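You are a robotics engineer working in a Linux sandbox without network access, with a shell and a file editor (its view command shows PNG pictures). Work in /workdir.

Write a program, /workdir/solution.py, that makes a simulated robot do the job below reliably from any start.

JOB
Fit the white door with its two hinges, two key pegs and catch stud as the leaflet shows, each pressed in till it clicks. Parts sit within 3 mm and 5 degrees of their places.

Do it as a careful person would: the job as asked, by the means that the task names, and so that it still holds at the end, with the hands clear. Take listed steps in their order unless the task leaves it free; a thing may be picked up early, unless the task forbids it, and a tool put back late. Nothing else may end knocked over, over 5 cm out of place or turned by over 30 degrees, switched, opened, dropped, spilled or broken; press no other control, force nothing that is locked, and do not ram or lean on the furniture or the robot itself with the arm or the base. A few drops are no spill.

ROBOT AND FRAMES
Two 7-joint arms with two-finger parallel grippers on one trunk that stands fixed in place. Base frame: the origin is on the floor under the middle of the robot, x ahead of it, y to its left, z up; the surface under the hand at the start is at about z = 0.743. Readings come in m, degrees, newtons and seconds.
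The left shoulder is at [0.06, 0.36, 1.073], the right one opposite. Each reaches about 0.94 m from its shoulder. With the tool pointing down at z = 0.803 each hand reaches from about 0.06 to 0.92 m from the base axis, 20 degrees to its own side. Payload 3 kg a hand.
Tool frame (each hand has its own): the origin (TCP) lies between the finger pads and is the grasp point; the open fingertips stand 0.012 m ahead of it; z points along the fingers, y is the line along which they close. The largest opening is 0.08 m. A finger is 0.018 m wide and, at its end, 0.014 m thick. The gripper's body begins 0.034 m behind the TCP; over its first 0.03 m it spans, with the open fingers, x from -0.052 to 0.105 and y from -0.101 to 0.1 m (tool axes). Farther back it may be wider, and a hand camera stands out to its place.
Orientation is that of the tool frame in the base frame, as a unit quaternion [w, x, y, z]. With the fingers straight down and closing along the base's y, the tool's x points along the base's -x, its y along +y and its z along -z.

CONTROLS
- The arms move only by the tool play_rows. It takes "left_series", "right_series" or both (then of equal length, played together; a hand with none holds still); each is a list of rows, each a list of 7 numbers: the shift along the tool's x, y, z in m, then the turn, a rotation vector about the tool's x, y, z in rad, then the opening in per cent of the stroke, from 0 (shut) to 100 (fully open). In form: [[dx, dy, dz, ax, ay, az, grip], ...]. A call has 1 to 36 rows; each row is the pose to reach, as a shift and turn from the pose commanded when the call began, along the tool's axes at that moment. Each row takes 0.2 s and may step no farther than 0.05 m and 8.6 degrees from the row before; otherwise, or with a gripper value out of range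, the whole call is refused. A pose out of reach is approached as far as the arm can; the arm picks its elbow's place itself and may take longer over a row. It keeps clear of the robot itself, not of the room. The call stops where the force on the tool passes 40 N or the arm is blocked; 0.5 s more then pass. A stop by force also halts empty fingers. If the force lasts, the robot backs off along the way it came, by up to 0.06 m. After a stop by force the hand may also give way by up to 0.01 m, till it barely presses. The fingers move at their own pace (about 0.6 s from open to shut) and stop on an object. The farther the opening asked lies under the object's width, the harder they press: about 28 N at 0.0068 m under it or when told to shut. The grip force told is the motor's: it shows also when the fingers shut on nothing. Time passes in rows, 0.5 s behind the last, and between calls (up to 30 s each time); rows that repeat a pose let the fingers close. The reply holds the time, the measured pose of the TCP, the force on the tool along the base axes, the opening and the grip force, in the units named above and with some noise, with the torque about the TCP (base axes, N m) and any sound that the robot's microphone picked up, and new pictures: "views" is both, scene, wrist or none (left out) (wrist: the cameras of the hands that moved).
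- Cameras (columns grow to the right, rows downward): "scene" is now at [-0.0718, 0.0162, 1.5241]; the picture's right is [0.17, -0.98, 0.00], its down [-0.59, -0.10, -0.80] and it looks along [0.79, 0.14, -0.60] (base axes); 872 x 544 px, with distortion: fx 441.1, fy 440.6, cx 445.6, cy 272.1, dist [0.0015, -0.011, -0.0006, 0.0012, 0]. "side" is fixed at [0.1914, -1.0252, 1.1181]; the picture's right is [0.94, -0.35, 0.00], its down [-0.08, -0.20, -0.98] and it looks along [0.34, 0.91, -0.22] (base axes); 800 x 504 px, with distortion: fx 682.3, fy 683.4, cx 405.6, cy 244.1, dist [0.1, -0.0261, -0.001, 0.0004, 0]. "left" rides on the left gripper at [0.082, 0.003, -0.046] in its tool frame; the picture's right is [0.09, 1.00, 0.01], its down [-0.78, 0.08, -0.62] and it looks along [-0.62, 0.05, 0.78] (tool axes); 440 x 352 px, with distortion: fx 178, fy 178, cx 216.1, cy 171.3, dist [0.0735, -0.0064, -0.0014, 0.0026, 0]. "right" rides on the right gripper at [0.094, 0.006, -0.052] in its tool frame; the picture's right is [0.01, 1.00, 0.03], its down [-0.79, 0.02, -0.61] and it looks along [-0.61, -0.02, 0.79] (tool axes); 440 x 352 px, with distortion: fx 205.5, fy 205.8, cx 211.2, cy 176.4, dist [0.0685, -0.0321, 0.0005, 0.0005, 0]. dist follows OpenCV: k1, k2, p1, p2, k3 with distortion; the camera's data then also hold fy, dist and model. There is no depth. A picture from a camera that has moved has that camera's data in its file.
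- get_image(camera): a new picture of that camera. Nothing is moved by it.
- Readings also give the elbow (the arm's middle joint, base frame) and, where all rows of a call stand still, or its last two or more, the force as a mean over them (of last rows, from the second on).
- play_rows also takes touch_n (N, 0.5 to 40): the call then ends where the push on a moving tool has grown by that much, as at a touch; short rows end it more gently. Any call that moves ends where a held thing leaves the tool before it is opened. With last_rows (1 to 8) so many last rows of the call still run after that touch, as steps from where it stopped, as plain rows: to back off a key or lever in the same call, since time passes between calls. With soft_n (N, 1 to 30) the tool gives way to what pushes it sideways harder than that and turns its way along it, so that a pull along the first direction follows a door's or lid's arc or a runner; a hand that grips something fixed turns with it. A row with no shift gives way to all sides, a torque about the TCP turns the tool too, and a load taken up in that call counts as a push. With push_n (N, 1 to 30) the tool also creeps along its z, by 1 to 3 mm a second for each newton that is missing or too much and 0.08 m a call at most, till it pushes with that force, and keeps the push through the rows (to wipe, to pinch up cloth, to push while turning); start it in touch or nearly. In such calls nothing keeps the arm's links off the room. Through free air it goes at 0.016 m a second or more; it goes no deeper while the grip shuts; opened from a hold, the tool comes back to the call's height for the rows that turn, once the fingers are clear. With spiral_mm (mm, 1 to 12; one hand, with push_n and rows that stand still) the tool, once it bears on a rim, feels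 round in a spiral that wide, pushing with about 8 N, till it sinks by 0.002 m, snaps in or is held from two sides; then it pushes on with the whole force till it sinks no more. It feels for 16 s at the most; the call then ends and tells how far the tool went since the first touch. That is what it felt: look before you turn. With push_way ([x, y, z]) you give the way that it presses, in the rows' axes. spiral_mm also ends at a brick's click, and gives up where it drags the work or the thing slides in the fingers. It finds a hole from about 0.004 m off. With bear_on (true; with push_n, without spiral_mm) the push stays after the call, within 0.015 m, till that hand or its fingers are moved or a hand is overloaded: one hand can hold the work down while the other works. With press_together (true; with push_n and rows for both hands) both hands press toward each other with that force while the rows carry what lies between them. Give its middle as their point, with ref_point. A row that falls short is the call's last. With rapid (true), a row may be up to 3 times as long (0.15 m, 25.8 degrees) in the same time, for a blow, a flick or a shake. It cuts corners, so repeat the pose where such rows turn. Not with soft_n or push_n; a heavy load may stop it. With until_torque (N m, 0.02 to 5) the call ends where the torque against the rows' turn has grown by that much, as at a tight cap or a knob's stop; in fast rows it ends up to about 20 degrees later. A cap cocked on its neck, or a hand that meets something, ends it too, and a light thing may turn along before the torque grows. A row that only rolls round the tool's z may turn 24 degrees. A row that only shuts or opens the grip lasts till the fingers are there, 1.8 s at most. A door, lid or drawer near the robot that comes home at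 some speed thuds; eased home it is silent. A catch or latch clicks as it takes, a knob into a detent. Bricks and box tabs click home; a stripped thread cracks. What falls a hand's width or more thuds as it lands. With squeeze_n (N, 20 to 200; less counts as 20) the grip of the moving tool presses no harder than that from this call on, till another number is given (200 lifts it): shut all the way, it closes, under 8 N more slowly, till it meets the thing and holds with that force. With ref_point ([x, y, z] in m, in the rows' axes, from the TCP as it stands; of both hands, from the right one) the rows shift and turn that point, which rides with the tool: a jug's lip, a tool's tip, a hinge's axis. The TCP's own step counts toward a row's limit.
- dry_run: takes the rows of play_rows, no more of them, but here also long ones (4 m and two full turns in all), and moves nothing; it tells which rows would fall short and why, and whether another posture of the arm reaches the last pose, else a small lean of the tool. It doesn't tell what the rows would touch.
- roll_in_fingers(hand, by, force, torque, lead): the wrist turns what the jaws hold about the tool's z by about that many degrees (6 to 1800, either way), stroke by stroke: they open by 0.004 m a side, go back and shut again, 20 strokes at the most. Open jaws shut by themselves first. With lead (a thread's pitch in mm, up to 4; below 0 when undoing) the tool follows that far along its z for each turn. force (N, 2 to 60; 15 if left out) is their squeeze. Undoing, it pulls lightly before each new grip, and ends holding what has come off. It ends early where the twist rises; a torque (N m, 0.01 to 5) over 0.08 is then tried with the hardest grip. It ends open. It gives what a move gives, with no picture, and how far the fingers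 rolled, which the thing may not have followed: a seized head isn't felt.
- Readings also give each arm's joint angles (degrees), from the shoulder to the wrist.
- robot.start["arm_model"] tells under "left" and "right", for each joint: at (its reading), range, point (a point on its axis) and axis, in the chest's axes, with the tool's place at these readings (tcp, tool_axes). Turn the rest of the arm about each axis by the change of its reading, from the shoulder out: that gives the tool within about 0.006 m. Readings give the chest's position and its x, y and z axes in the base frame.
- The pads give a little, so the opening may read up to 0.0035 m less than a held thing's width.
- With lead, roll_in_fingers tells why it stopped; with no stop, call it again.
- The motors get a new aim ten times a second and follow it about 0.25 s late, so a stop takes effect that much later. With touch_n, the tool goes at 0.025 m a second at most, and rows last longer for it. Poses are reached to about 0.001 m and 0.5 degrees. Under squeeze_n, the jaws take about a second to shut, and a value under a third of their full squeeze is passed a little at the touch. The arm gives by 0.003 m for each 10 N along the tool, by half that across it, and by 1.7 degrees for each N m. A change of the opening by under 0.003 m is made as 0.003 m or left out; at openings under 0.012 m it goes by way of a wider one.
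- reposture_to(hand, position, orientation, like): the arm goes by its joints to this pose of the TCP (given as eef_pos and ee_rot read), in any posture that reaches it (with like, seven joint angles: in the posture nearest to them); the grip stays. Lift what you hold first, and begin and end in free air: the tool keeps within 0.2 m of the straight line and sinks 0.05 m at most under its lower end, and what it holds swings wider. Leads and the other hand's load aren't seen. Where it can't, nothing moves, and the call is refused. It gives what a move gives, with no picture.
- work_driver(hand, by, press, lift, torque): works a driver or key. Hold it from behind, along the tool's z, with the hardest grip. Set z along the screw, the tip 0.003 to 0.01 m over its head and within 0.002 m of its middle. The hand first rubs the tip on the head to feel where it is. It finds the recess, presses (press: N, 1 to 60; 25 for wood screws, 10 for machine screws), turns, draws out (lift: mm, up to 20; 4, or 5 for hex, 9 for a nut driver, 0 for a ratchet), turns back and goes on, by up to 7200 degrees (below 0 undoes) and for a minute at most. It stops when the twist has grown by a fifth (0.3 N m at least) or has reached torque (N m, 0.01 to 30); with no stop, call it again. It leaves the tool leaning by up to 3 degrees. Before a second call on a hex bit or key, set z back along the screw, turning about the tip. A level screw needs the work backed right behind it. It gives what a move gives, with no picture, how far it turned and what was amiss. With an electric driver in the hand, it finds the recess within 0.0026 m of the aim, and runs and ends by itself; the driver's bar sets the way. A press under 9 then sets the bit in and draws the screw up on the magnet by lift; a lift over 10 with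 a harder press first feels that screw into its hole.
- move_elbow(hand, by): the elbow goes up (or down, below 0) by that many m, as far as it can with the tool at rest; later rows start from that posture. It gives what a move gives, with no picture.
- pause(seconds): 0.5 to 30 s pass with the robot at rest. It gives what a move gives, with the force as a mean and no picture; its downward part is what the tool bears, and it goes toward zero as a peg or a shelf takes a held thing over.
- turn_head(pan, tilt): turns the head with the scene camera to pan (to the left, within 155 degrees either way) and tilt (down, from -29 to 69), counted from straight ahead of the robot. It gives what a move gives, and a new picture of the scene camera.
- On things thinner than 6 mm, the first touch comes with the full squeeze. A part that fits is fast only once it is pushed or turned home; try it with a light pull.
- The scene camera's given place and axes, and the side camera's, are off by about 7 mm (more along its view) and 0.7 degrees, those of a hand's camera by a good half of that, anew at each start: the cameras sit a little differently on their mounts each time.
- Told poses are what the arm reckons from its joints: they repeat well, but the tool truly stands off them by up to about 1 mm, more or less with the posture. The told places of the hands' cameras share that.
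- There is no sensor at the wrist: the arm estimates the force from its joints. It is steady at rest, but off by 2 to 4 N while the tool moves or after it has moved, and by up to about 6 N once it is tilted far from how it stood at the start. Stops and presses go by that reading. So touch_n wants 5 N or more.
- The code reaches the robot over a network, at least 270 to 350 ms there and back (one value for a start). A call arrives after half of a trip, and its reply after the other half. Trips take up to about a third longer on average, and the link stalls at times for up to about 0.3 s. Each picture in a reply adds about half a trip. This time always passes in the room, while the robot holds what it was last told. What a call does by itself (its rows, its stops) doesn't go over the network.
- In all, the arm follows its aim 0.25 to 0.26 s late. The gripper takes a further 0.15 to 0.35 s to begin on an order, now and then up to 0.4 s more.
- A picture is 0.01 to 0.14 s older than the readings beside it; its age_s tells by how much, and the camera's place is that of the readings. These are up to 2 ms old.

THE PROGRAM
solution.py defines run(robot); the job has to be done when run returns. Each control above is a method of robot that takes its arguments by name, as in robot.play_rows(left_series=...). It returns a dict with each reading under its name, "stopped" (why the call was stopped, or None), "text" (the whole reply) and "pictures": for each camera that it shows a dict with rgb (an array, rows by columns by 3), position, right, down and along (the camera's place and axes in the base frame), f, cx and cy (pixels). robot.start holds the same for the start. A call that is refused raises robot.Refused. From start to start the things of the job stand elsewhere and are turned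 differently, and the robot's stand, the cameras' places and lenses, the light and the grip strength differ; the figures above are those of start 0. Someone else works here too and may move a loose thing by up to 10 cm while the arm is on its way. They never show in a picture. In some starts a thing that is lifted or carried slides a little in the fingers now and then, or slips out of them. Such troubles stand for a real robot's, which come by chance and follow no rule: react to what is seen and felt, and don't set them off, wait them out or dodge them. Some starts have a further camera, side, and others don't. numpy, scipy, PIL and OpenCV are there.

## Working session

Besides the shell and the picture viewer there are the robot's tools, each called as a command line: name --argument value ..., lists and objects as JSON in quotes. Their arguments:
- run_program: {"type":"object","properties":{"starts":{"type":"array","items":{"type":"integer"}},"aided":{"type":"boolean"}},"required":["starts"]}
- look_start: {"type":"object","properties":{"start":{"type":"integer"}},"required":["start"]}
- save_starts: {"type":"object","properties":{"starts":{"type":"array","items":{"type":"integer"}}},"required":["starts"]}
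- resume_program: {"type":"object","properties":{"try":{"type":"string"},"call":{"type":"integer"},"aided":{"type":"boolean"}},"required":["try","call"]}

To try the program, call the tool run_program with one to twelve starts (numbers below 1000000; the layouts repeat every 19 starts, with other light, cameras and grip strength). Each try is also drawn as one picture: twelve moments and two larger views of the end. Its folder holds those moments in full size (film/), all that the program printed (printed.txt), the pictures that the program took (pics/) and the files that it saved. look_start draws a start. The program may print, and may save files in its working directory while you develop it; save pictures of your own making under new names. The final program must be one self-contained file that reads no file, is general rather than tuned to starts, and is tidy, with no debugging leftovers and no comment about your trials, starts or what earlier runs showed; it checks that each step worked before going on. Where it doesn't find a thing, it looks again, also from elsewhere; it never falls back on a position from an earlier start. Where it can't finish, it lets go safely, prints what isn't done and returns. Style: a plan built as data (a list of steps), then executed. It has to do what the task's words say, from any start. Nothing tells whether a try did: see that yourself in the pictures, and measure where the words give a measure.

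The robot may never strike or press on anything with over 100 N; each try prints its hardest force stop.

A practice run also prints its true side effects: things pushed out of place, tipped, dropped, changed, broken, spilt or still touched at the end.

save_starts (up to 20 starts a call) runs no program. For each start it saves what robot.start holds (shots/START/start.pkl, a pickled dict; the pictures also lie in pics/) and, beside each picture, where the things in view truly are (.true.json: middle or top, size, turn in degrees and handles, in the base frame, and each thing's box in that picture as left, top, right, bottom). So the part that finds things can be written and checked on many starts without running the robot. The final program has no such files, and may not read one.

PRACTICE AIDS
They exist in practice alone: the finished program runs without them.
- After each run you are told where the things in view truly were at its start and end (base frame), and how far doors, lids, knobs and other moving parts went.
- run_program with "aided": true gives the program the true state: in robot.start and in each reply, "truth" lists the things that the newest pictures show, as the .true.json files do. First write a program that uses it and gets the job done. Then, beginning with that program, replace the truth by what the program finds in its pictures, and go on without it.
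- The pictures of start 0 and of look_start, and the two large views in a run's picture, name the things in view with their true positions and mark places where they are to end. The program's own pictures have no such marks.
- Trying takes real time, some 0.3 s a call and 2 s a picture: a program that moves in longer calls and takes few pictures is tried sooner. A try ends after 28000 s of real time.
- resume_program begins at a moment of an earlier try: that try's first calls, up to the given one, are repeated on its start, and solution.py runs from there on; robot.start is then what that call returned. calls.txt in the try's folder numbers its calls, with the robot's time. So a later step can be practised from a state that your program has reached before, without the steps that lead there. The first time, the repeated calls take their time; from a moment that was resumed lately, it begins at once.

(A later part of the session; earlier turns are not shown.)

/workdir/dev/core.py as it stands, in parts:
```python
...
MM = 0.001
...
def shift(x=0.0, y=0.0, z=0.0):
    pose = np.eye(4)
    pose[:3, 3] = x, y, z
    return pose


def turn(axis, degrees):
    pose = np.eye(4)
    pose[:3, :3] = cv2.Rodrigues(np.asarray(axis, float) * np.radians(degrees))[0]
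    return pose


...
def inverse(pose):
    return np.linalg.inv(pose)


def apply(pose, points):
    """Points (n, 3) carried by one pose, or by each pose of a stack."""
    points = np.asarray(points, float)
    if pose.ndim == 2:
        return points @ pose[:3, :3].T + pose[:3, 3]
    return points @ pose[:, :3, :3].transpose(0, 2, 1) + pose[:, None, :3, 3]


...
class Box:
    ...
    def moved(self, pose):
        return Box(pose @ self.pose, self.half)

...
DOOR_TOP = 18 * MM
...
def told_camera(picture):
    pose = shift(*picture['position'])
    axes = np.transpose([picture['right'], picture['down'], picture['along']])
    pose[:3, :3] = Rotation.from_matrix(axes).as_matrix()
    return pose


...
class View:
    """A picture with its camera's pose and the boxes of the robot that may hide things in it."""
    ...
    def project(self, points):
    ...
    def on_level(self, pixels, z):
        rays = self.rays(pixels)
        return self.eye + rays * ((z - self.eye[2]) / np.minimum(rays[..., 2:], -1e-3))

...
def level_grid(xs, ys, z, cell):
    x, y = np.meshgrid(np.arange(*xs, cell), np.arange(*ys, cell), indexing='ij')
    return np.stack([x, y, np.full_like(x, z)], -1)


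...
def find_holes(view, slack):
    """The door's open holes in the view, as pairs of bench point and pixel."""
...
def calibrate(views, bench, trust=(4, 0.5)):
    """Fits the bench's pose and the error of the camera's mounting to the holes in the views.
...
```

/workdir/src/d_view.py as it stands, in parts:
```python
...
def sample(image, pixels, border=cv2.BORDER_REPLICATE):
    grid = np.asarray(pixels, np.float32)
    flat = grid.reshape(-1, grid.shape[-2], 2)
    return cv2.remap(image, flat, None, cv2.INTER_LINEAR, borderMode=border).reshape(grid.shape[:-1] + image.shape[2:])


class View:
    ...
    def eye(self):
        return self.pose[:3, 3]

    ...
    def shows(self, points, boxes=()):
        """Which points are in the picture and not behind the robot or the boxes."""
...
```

run_program --starts '[0,2,3,4,5,6,7,9,12,13,14,15]' --aided true

```text
start 0: the program ran to its end; ended at 141 s after 66 calls; force stops 0; side effects: none; picture: runs/007_start0/film.png
truly, at the start (base frame, m): catch stud middle [0.71, -0.262, 0.751], turned 93.0 degrees; key peg middle [0.674, -0.165, 0.752], turned 175.0 degrees; key peg middle [0.656, -0.123, 0.752], turned 103.0 degrees; cup hinge middle [0.561, 0.511, 0.753], turned 144.0 degrees; cup hinge middle [0.752, 0.445, 0.753], turned 130.0 degrees; key cupboard door middle [0.729, 0.145, 0.752], turned -80.0 degrees
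truly, at the end (base frame, m): catch stud middle [0.71, -0.262, 0.751], turned 93.0 degrees; key peg middle [0.674, -0.165, 0.752], turned 175.0 degrees; key peg middle [0.656, -0.123, 0.752], turned 103.0 degrees; cup hinge middle [0.561, 0.511, 0.753], turned 144.0 degrees; cup hinge middle [0.752, 0.445, 0.753], turned 130.0 degrees
right [0.7294 0.1448 0.743 ] 9.68 42 0.16
left [0.7292 0.1444 0.7429] 9.6 38 0.17

start 2: the program ran to its end; ended at 147 s after 68 calls; force stops 0; side effects: none; picture: runs/007_start2/film.png
truly, at the start (base frame, m): catch stud middle [0.808, -0.251, 0.751], turned -157.0 degrees; key peg middle [0.845, -0.075, 0.752], turned -134.0 degrees; key peg middle [0.797, -0.085, 0.752], turned -89.0 degrees; cup hinge middle [0.622, 0.443, 0.753], turned -136.0 degrees; cup hinge middle [0.82, 0.472, 0.753], turned 0.0 degrees; key cupboard door middle [0.701, 0.143, 0.752], turned -80.0 degrees
truly, at the end (base frame, m): catch stud middle [0.808, -0.251, 0.751], turned -157.0 degrees; key peg middle [0.845, -0.075, 0.752], turned -134.0 degrees; key peg middle [0.797, -0.085, 0.752], turned -89.0 degrees; cup hinge middle [0.622, 0.443, 0.753], turned -136.0 degrees; cup hinge middle [0.82, 0.472, 0.753], turned 0.0 degrees
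right [0.701  0.1431 0.7424] 9.58 44 0.14
left [0.7014 0.1428 0.7431] 9.49 40 0.18

start 3: the program ran to its end; ended at 141 s after 65 calls; force stops 0; side effects: none; picture: runs/007_start3/film.png
truly, at the start (base frame, m): catch stud middle [0.807, -0.268, 0.744], turned -89.0 degrees; key peg middle [0.669, -0.297, 0.746], turned -107.0 degrees; key peg middle [0.577, -0.266, 0.746], turned 131.0 degrees; cup hinge middle [0.765, 0.354, 0.746], turned -36.0 degrees; cup hinge middle [0.883, 0.273, 0.746], turned -116.0 degrees; key cupboard door middle [0.723, 0.037, 0.745], turned -98.0 degrees
truly, at the end (base frame, m): catch stud middle [0.807, -0.268, 0.744], turned -89.0 degrees; key peg middle [0.669, -0.297, 0.746], turned -107.0 degrees; key peg middle [0.577, -0.266, 0.746], turned 131.0 degrees; cup hinge middle [0.765, 0.354, 0.746], turned -36.0 degrees; cup hinge middle [0.883, 0.273, 0.746], turned -116.0 degrees
right [0.7229 0.0371 0.7359] -7.91 45 0.13
left [0.7231 0.0372 0.7358] -8.01 37 0.13

start 4: the program ran to its end; ended at 153 s after 65 calls; force stops 0; side effects: none; picture: runs/007_start4/film.png
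truly, at the start (base frame, m): catch stud middle [0.719, -0.065, 0.747], turned -128.0 degrees; key peg middle [0.627, -0.152, 0.749], turned 158.0 degrees; key peg middle [0.891, 0.079, 0.749], turned 62.0 degrees; cup hinge middle [0.557, 0.507, 0.749], turned -44.0 degrees; cup hinge middle [0.695, 0.487, 0.749], turned 48.0 degrees; key cupboard door middle [0.713, 0.18, 0.748], turned -80.0 degrees
truly, at the end (base frame, m): catch stud middle [0.719, -0.065, 0.747], turned -128.0 degrees; key peg middle [0.627, -0.152, 0.749], turned 158.0 degrees; key peg middle [0.891, 0.079, 0.749], turned 62.0 degrees; cup hinge middle [0.557, 0.507, 0.749], turned -44.0 degrees; cup hinge middle [0.695, 0.487, 0.749], turned 48.0 degrees
right [0.7128 0.1805 0.7394] 9.82 46 0.15
left [0.7123 0.1802 0.7403] 9.85 41 0.14

start 5: the program ran to its end; ended at 146 s after 65 calls; force stops 0; side effects: none; picture: runs/007_start5/film.png
truly, at the start (base frame, m): catch stud middle [0.56, -0.204, 0.757], turned -112.0 degrees; key peg middle [0.785, -0.149, 0.758], turned -75.0 degrees; key peg middle [0.76, -0.278, 0.758], turned -21.0 degrees; cup hinge middle [0.718, 0.368, 0.758], turned 155.0 degrees; cup hinge middle [0.928, 0.353, 0.758], turned 50.0 degrees; key cupboard door middle [0.732, 0.078, 0.758], turned -91.0 degrees
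truly, at the end (base frame, m): catch stud middle [0.56, -0.204, 0.757], turned -112.0 degrees; key peg middle [0.785, -0.149, 0.758], turned -75.0 degrees; key peg middle [0.76, -0.278, 0.758], turned -21.0 degrees; cup hinge middle [0.718, 0.368, 0.758], turned 155.0 degrees; cup hinge middle [0.928, 0.353, 0.758], turned 50.0 degrees
right [0.7319 0.0788 0.7485] -1.02 46 0.13
left [0.7322 0.0781 0.7499] -1.01 37 0.17

start 6: the program ran to its end; ended at 145 s after 65 calls; force stops 0; side effects: none; picture: runs/007_start6/film.png
truly, at the start (base frame, m): catch stud middle [0.669, -0.197, 0.757], turned 70.0 degrees; key peg middle [0.806, -0.252, 0.759], turned 11.0 degrees; key peg middle [0.651, -0.311, 0.759], turned -55.0 degrees; cup hinge middle [0.692, 0.303, 0.759], turned -100.0 degrees; cup hinge middle [0.921, 0.334, 0.759], turned -54.0 degrees; key cupboard door middle [0.747, 0.038, 0.758], turned -100.0 degrees; clogged element middle [0.609, -0.706, 0.828], turned -100.0 degrees
truly, at the end (base frame, m): catch stud middle [0.669, -0.197, 0.757], turned 70.0 degrees; key peg middle [0.806, -0.252, 0.759], turned 11.0 degrees; key peg middle [0.651, -0.311, 0.759], turned -55.0 degrees; cup hinge middle [0.692, 0.303, 0.759], turned -100.0 degrees; cup hinge middle [0.921, 0.334, 0.759], turned -54.0 degrees
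right [0.7466 0.0388 0.7499] -9.99 41 0.14
left [0.7468 0.0368 0.75  ] -10.22 37 0.16

start 7: the program ran to its end; ended at 144 s after 67 calls; force stops 0; side effects: none; picture: runs/007_start7/film.png
truly, at the start (base frame, m): catch stud middle [0.6, -0.287, 0.743], turned -13.0 degrees; key peg middle [0.893, -0.251, 0.745], turned -78.0 degrees; key peg middle [0.684, -0.238, 0.745], turned 176.0 degrees; cup hinge middle [0.68, 0.358, 0.745], turned 150.0 degrees; cup hinge middle [0.809, 0.291, 0.745], turned -54.0 degrees; key cupboard door middle [0.757, -0.005, 0.744], turned -93.0 degrees
truly, at the end (base frame, m): catch stud middle [0.6, -0.287, 0.743], turned -13.0 degrees; key peg middle [0.893, -0.251, 0.745], turned -78.0 degrees; key peg middle [0.684, -0.238, 0.745], turned 176.0 degrees; cup hinge middle [0.68, 0.358, 0.745], turned 150.0 degrees; cup hinge middle [0.809, 0.291, 0.745], turned -54.0 degrees
right [ 0.7909 -0.0173  0.7363] -4.5 6 0.2
left [ 0.7572 -0.0058  0.7356] -3.15 41 0.22

start 9: the program ran to its end; ended at 144 s after 65 calls; force stops 0; side effects: none; picture: runs/007_start9/film.png
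truly, at the start (base frame, m): catch stud middle [0.684, -0.385, 0.753], turned -103.0 degrees; key peg middle [0.753, -0.486, 0.754], turned -126.0 degrees; key peg middle [0.755, -0.442, 0.754], turned -16.0 degrees; cup hinge middle [0.895, 0.087, 0.754], turned -16.0 degrees; cup hinge middle [0.779, 0.127, 0.754], turned 43.0 degrees; key cupboard door middle [0.728, -0.14, 0.754], turned -105.0 degrees
truly, at the end (base frame, m): catch stud middle [0.684, -0.385, 0.753], turned -103.0 degrees; key peg middle [0.753, -0.486, 0.754], turned -126.0 degrees; key peg middle [0.755, -0.442, 0.754], turned -16.0 degrees; cup hinge middle [0.895, 0.087, 0.754], turned -16.0 degrees; cup hinge middle [0.779, 0.127, 0.754], turned 43.0 degrees
right [ 0.7288 -0.1398  0.744 ] -14.89 41 0.16
left [ 0.7285 -0.1405  0.7442] -14.95 43 0.14

start 12: the program ran to its end; ended at 145 s after 66 calls; force stops 0; side effects: none; picture: runs/007_start12/film.png
truly, at the start (base frame, m): catch stud middle [0.644, -0.175, 0.757], turned 109.0 degrees; key peg middle [0.69, -0.196, 0.759], turned -125.0 degrees; key peg middle [0.806, -0.071, 0.759], turned -148.0 degrees; cup hinge middle [0.543, 0.41, 0.759], turned 142.0 degrees; cup hinge middle [0.649, 0.531, 0.759], turned 23.0 degrees; key cupboard door middle [0.699, 0.148, 0.758], turned -83.0 degrees
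truly, at the end (base frame, m): catch stud middle [0.644, -0.175, 0.757], turned 109.0 degrees; key peg middle [0.69, -0.196, 0.759], turned -125.0 degrees; key peg middle [0.806, -0.071, 0.759], turned -148.0 degrees; cup hinge middle [0.543, 0.41, 0.759], turned 142.0 degrees; cup hinge middle [0.649, 0.531, 0.759], turned 23.0 degrees
right [0.6991 0.1479 0.7504] 7.21 42 0.18
left [0.6987 0.1483 0.7496] 7.21 40 0.14

start 13: the program ran to its end; ended at 145 s after 66 calls; force stops 0; side effects: none; picture: runs/007_start13/film.png
truly, at the start (base frame, m): catch stud middle [0.799, -0.273, 0.75], turned 120.0 degrees; key peg middle [0.851, -0.304, 0.751], turned -33.0 degrees; key peg middle [0.755, -0.356, 0.751], turned 155.0 degrees; cup hinge middle [0.692, 0.289, 0.752], turned -43.0 degrees; cup hinge middle [0.824, 0.363, 0.752], turned -152.0 degrees; key cupboard door middle [0.74, 0.003, 0.751], turned -96.0 degrees
truly, at the end (base frame, m): catch stud middle [0.799, -0.273, 0.75], turned 120.0 degrees; key peg middle [0.851, -0.304, 0.751], turned -33.0 degrees; key peg middle [0.755, -0.356, 0.751], turned 155.0 degrees; cup hinge middle [0.692, 0.289, 0.752], turned -43.0 degrees; cup hinge middle [0.824, 0.363, 0.752], turned -152.0 degrees
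right [0.7395 0.0036 0.7419] -6.06 36 0.11
left [0.739  0.0028 0.7417] -6.09 41 0.11

start 14: the program ran to its end; ended at 149 s after 67 calls; force stops 0; side effects: none; picture: runs/007_start14/film.png
truly, at the start (base frame, m): catch stud middle [0.856, -0.348, 0.742], turned -160.0 degrees; key peg middle [0.836, -0.187, 0.743], turned -125.0 degrees; key peg middle [0.912, -0.188, 0.743], turned -65.0 degrees; cup hinge middle [0.735, 0.403, 0.743], turned -89.0 degrees; cup hinge middle [0.803, 0.437, 0.743], turned -153.0 degrees; key cupboard door middle [0.787, 0.058, 0.743], turned -88.0 degrees
truly, at the end (base frame, m): catch stud middle [0.856, -0.348, 0.742], turned -160.0 degrees; key peg middle [0.836, -0.187, 0.743], turned -125.0 degrees; key peg middle [0.912, -0.188, 0.743], turned -65.0 degrees; cup hinge middle [0.735, 0.403, 0.743], turned -89.0 degrees; cup hinge middle [0.803, 0.437, 0.743], turned -153.0 degrees
right [0.786  0.0566 0.735 ] 1.74 4 0.03
left [0.7868 0.0575 0.7348] 1.78 40 0.15

start 15: the program ran to its end; ended at 139 s after 65 calls; force stops 0; side effects: none; picture: runs/007_start15/film.png
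truly, at the start (base frame, m): catch stud middle [0.785, -0.449, 0.749], turned 30.0 degrees; key peg middle [0.62, -0.321, 0.751], turned -88.0 degrees; key peg middle [0.841, -0.249, 0.751], turned -105.0 degrees; cup hinge middle [0.699, 0.21, 0.751], turned 152.0 degrees; cup hinge middle [0.877, 0.252, 0.751], turned 160.0 degrees; clogged element middle [0.532, -0.818, 0.82], turned -104.0 degrees; key cupboard door middle [0.715, -0.085, 0.75], turned -104.0 degrees
truly, at the end (base frame, m): catch stud middle [0.785, -0.449, 0.749], turned 30.0 degrees; key peg middle [0.62, -0.321, 0.751], turned -88.0 degrees; key peg middle [0.841, -0.249, 0.751], turned -105.0 degrees; cup hinge middle [0.699, 0.21, 0.751], turned 152.0 degrees; cup hinge middle [0.877, 0.252, 0.751], turned 160.0 degrees
right [ 0.7148 -0.0849  0.7413] -13.64 42 0.13
left [ 0.7156 -0.0844  0.739 ] -13.6 39 0.23
```

```bash
cd /workdir/dev; cat > logs.py <<'E'
import pickle,glob
from core import *
def load(s):
    f=(glob.glob(f'/workdir/runs/00[678]_start{s}/log.pkl'))[0]
    log=pickle.load(open(f,'rb'))
    for h in('left','right'):
        for k in('cal','survey','close'):
            vs=[]
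            for pic,pose,sc in log[h][k]:
                v=View(pic,pose); v.screens=[Box(*b) for b in sc]; vs.append(v)
            log[h][k]=vs
    if s in(7,14):
        d=log['right']; old=[v.pose for v in d['cal']]
        b,fix,n,e=calibrate(d['cal'],log['left']['bench'])
        for v in d['survey']+d['close']:
            v.pose=inverse(b)@told_camera(v.picture)@fix
        for v in d['cal']+d['survey']+d['close']: v.screens=[x.moved(inverse(b)@d['bench']) for x in v.screens]
        d['bench'],d['fix']=b,fix
    return log
def plane(v,pose,xs,ys,cell):
    g=level_grid(xs,ys,0,cell)
    uv=v.project(apply(pose,g)).astype(np.float32)
    return cv2.remap(np.ascontiguousarray(v.picture['rgb'][:,:,::-1]),uv,None,cv2.INTER_CUBIC)
def montage(ims,cols,name='a'):
    H=max(i.shape[0] for i in ims);W=max(i.shape[1] for i in ims)
    ims=[cv2.copyMakeBorder(np.ascontiguousarray(i),0,H-i.shape[0],0,W-i.shape[1],0) for i in ims]
    while len(ims)%cols: ims.append(ims[0]*0)
    cv2.imwrite(f'/workdir/pics/{name}.png',np.vstack([np.hstack(ims[i:i+cols]) for i in range(0,len(ims),cols)]))
S=[0,1,2,3,4,5,6,7,9,12,13,14,15]
E
python3 - <<'E'
from logs import *
res={}
for s in S:
    log=load(s)
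    for h in('left','right'):
        for v in log[h]['cal']:
            for p,q in find_holes(v,0.004):
                res.setdefault(tuple(np.round(p[:2]/MM,1)),[]).append((v.on_level(q,DOOR_TOP)-p)[:2]/MM)
for k,v in res.items(): print(np.array(k),len(v),np.mean(v,0).round(2),np.std(v,0).round(2))
ims=[]
for s in (3,13):
    log=load(s)
    for h in('left','right'):
        ims+=[v.picture['rgb'][::-1,::-1,::-1] for v in log[h]['survey']]
montage(ims,4)
E
```

```text
[-102.    0.] 121 [ 0.04 -0.02] [0.15 0.11]
[35.  0.] 155 [-0.02 -0.03] [0.15 0.12]
[-35.   0.] 138 [ 0.01 -0.02] [0.12 0.12]
[ 102.5 -130. ] 99 [-0.02  0.  ] [0.2  0.22]
[102.5 130. ] 101 [0.02 0.06] [0.28 0.22]
[  94.5 -156. ] 104 [-0.08 -0.04] [0.21 0.27]
[  94.5 -104. ] 113 [-0.06 -0.06] [0.17 0.19]
[ 94.5 104. ] 122 [ 0.01 -0.02] [0.23 0.2 ]
[ 94.5 156. ] 109 [0.03 0.05] [0.24 0.25]
```

View /workdir/pics/a.png

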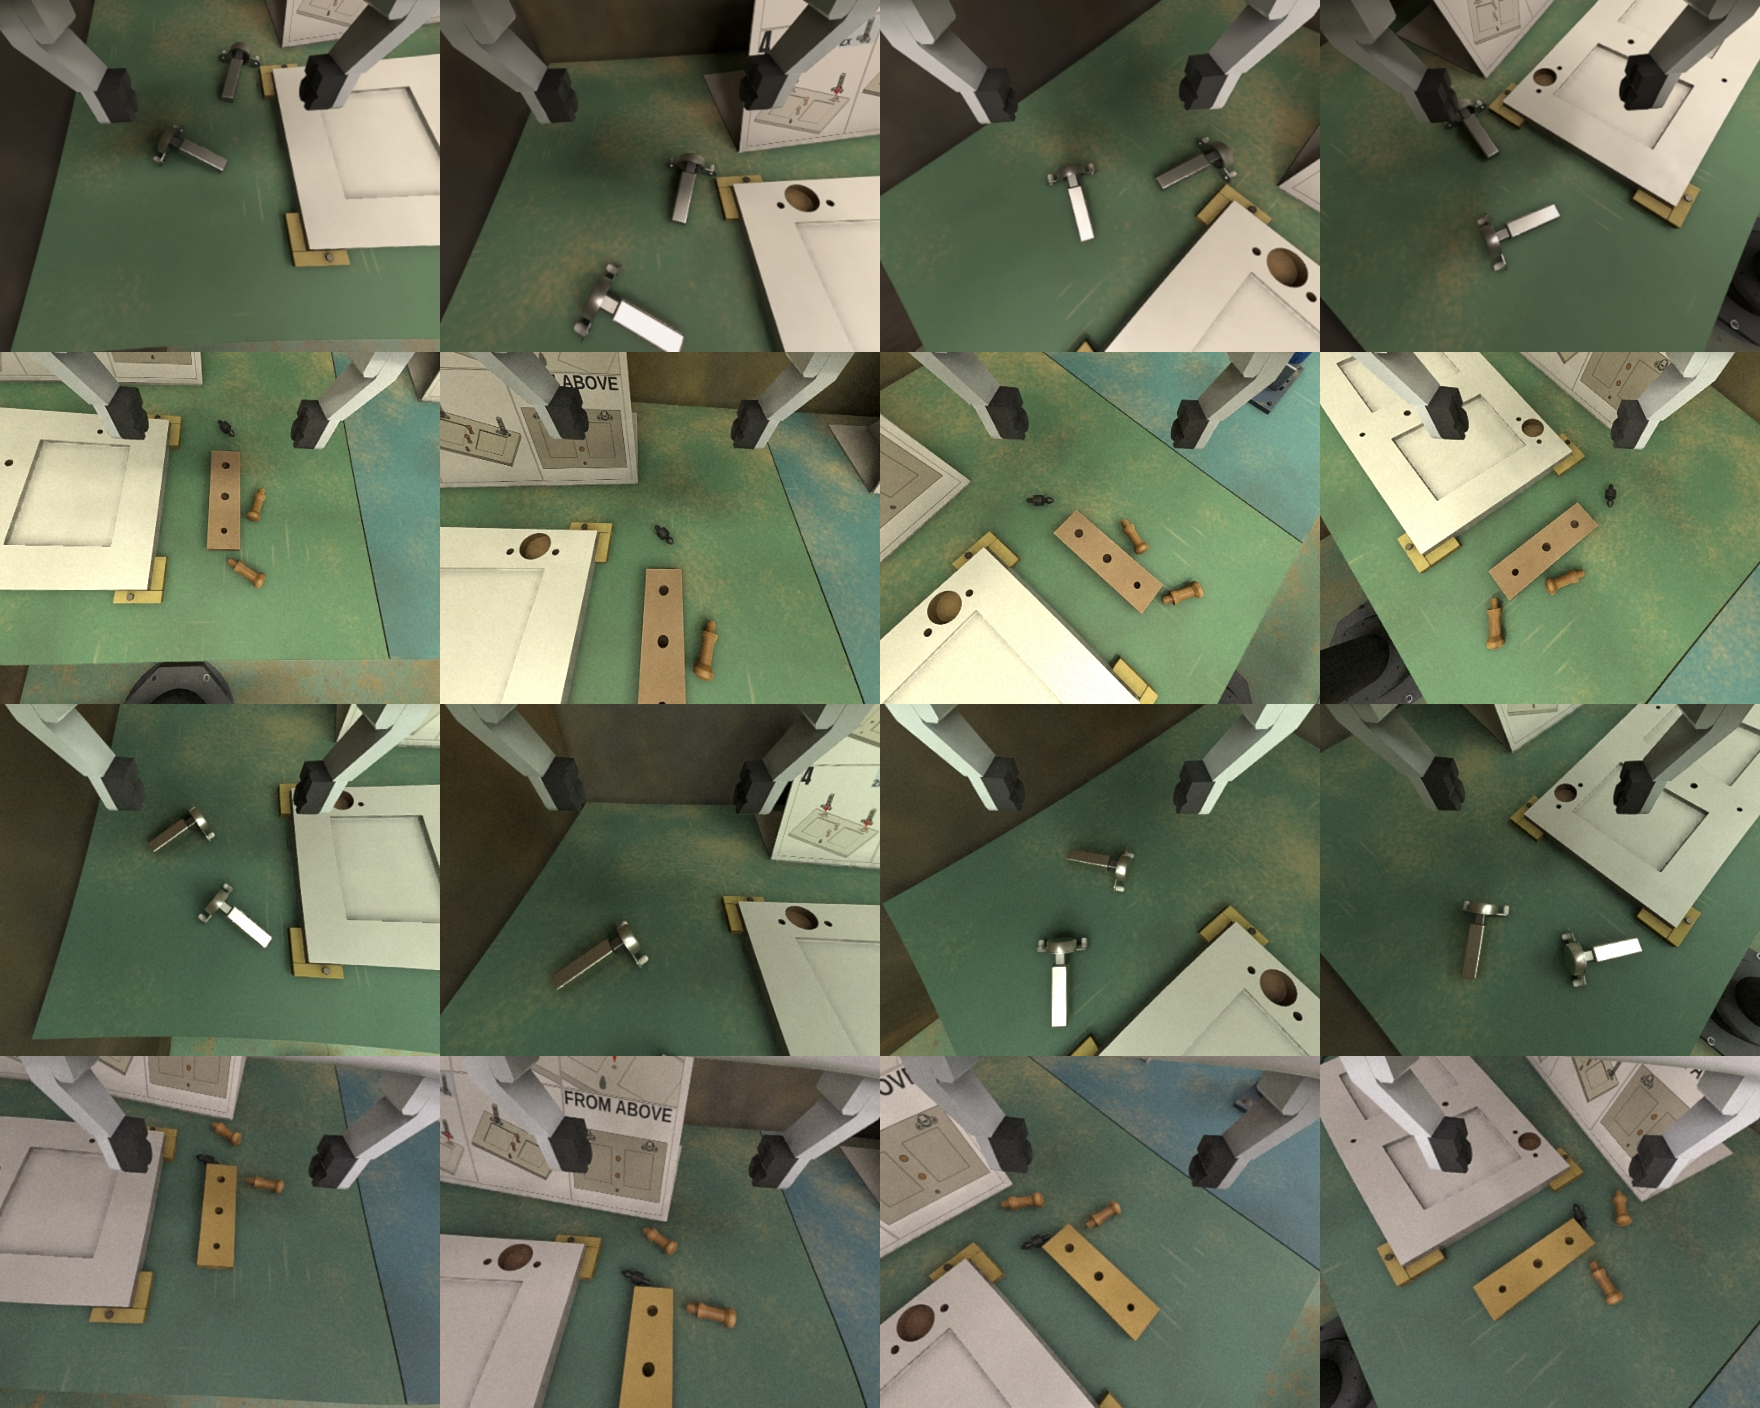

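```bash
cd /workdir/dev; cat >> logs.py <<'E'
def old(n,log,run='003_start1'):
    r=pickle.load(open(glob.glob(f'/workdir/runs/{run}/{n}*.pkl')[0],'rb'))
    h,pic=list(r['pictures'].items())[0]
    return View(pic,inverse(log[h]['bench'])@told_camera(pic)@log[h]['fix'])
def gridded(im,xs,ys,cell,step=0.005):
    im=im.copy()
    for x in np.arange(np.ceil(xs[0]/step)*step,xs[1],step):
        r=int(round((x-xs[0])/cell)); cv2.putText(im,'%d'%round(x*1000),(0,r+4),0,0.35,(0,255,255))
        for y in np.arange(np.ceil(ys[0]/step)*step,ys[1],step):
            c=int(round((y-ys[0])/cell)); cv2.circle(im,(c,r),1,(0,0,255)); cv2.putText(im,'%d'%round(y*1000),(c-8,10),0,0.35,(0,255,255))
    return im
E
python3 - <<'E'
from logs import *
log=load(1); b=log['right']['bench']; ims=[]
def show(n,c,yaw,z,xs,ys,pre=np.eye(4),gain=1.5):
    v=old(n,log); p=apply(inverse(b),c); P=shift(p[0],p[1],z)@turn(Z,yaw)@pre
    print(n,apply(inverse(P),v.eye).round(3))
    ims.append(gridded(cv2.convertScaleAbs(plane(v,P,xs,ys,0.000125),alpha=gain),xs,ys,0.000125))
show('r07',[0.647,-0.421,0.746],-61-90,0.008,(-0.02,0.02),(-0.03,0.03))
show('r09',[0.713,-0.414,0.747],186-90,0.0095,(-0.02,0.02),(-0.035,0.035))
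montage(ims,2,'a'); ims=[]
b=log['left']['bench']
c=[0.788,0.218,0.747]
show('r11',c,-10-90,0.0095,(-0.04,0.04),(-0.05,0.05),turn(X,-13)@shift(z=0.014))
show('r19',c,-10-90,0.0095,(-0.04,0.04),(-0.05,0.05),turn(X,-13)@shift(z=0.014))
show('r14',c,-10-90,0.0095,(-0.04,0.04),(-0.05,0.05),turn(X,-13)@turn(Y,90)@shift(z=-0.0085))
show('r12',c,-10-90,0.0095,(-0.04,0.04),(-0.05,0.05),turn(X,-13)@shift(y=-0.0435)@turn(Z,-90)@turn(Y,90))
montage(ims,2,'b')
E
```

```text
r07 [ 0.001 -0.009  0.114]
r09 [-0.003  0.04   0.113]
r11 [ 0.005 -0.132  0.15 ]
r19 [ 0.08  -0.007  0.101]
r14 [-0.107 -0.044 -0.071]
r12 [-0.093  0.019  0.06 ]
```

View /workdir/pics/a.png

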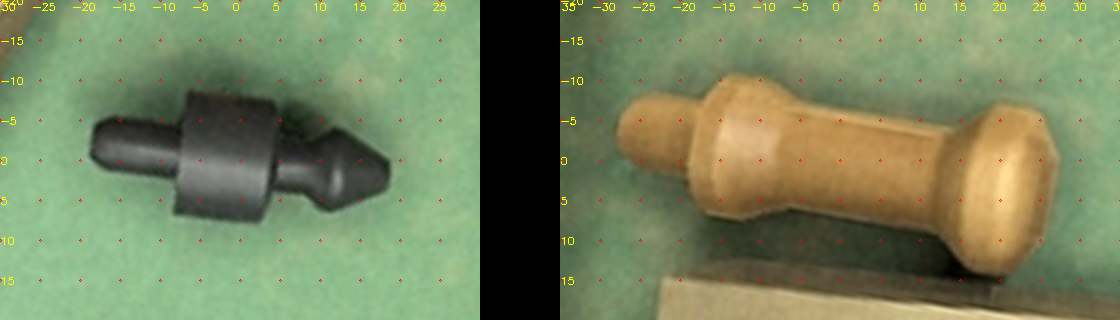

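View /workdir/pics/b.png

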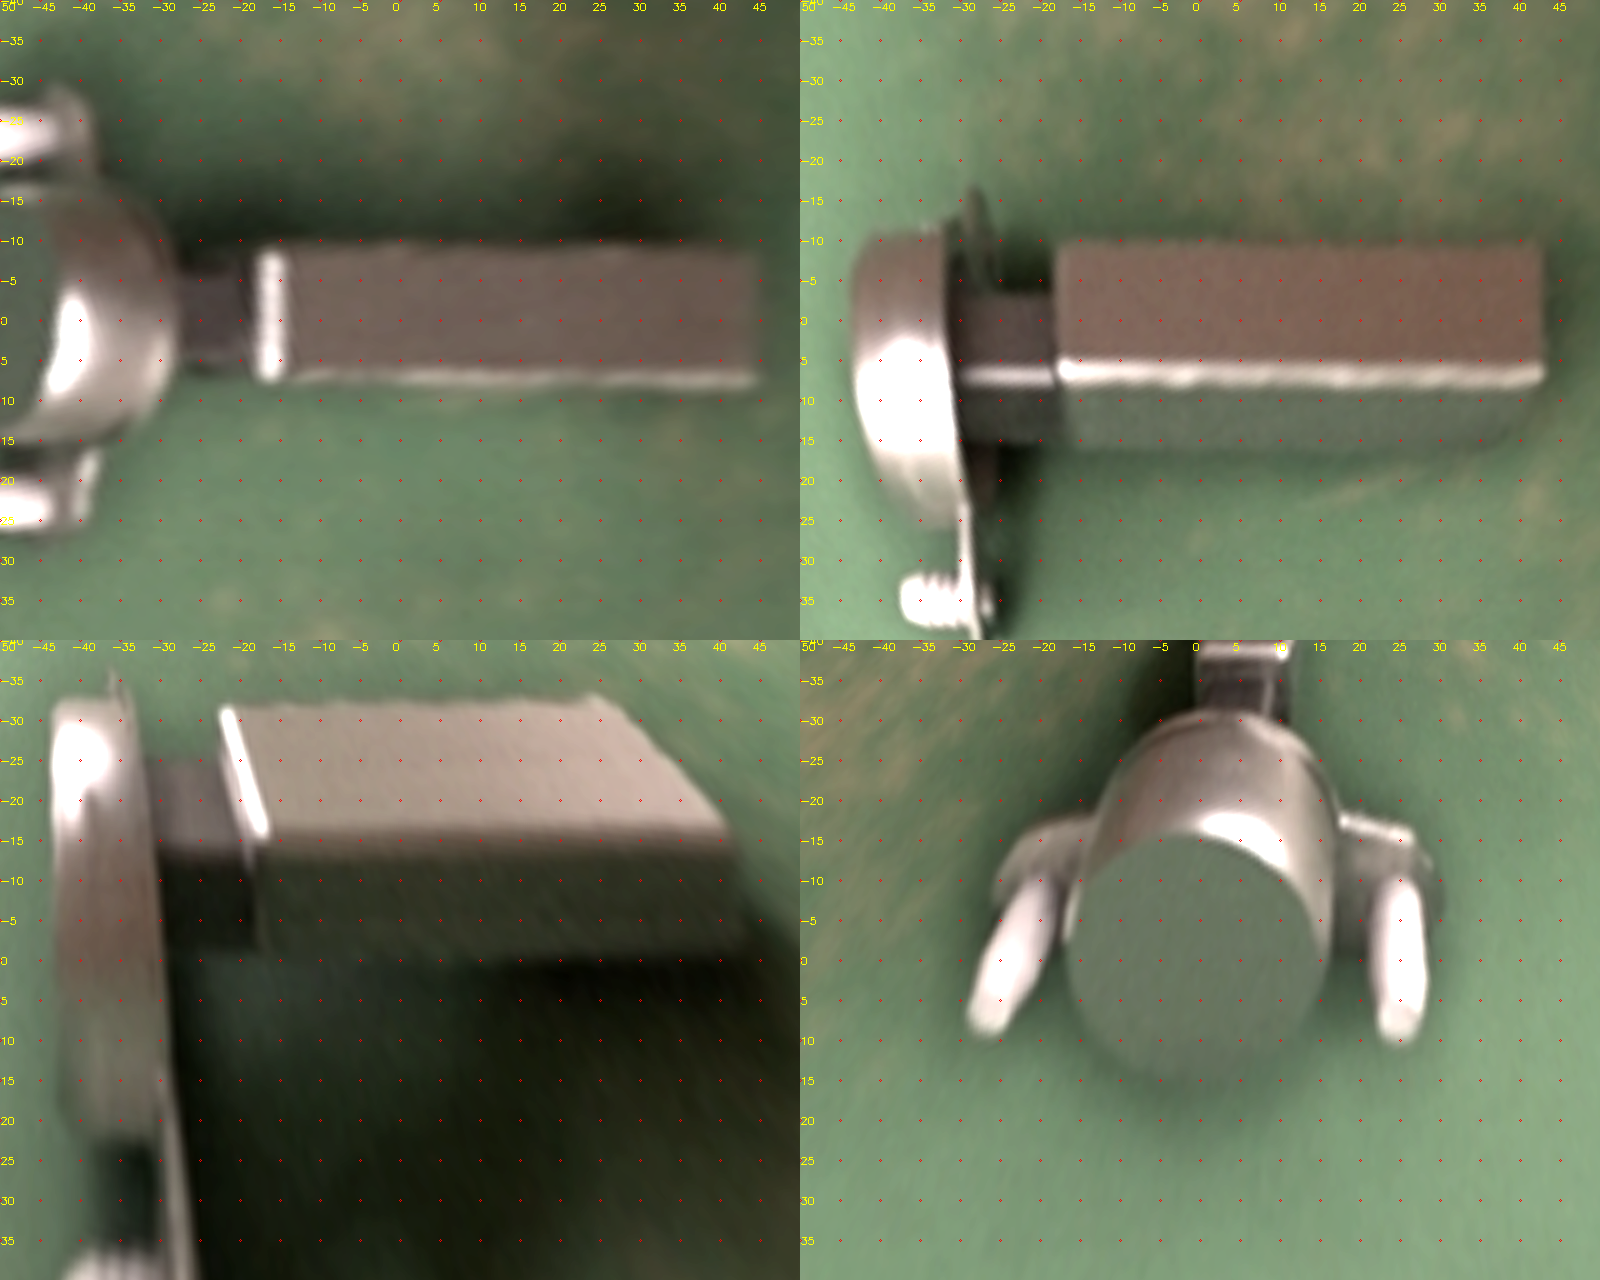

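```bash
cd /workdir/dev; python3 - <<'E'
from logs import *
log=load(3)
V=log['right']['cal']+log['right']['survey']+log['right']['close']
# heights by photo-consistency of edges
def consist(xs,ys,zs,V):
    out=[]
    for z in zs:
        g=level_grid(xs,ys,z*MM,0.0005); acc=[]
        for v in V:
            if v.shows(g[::10,::10].reshape(-1,3)).all(): acc.append(np.log(sample(v.rgb[...,0].copy(),v.project(g))+20))
        m=cv2.GaussianBlur(np.mean(acc,0),(0,0),1); gx,gy=np.gradient(m); out.append(round(float((gx**2+gy**2).mean()*1e5)))
    return dict(zip(zs,out))
print('block',consist((-0.08,0.08),(-0.32,-0.26),range(12,24),V))
print('stop',consist((-0.145,-0.128),(-0.22,-0.15),range(4,18),V))
print('stop',consist((-0.145,-0.07),(-0.22,-0.204),range(4,18),V))
ims=[]
def med(xs,ys,z,cell,V):
    g=level_grid(xs,ys,z,cell); acc=[]
    for v in V:
        i=sample(v.rgb,v.project(g)); i[~v.shows(g)]=np.nan; acc.append(i)
    return gridded(np.nan_to_num(np.nanmedian(acc,0))[...,::-1].astype(np.uint8),xs,ys,cell,0.01)
ims.append(med((-0.15,0.0),(-0.33,-0.14),0.010,0.0003,V))
ims.append(med((0.0,0.15),(-0.33,-0.14),0.018,0.0003,V))
v=old('r05',load(1))
xs,ys=(-0.025,0.0),(-0.03,0.03)
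ims.append(gridded(plane(v,shift(0,-0.15,0)@turn(Z,90)@turn(Y,90),xs,ys,0.0001),xs,ys,0.0001))
montage(ims,3)
E
```

```text
block {12: 95, 13: 140, 14: 154, 15: 168, 16: 182, 17: 189, 18: 189, 19: 180, 20: 165, 21: 149, 22: 133, 23: 120}
stop {4: 101, 5: 115, 6: 132, 7: 152, 8: 175, 9: 204, 10: 228, 11: 228, 12: 209, 13: 183, 14: 143, 15: 115, 16: 96, 17: 81}
stop {4: 63, 5: 70, 6: 80, 7: 97, 8: 121, 9: 146, 10: 169, 11: 172, 12: 145, 13: 116, 14: 96, 15: 81, 16: 66, 17: 55}
```

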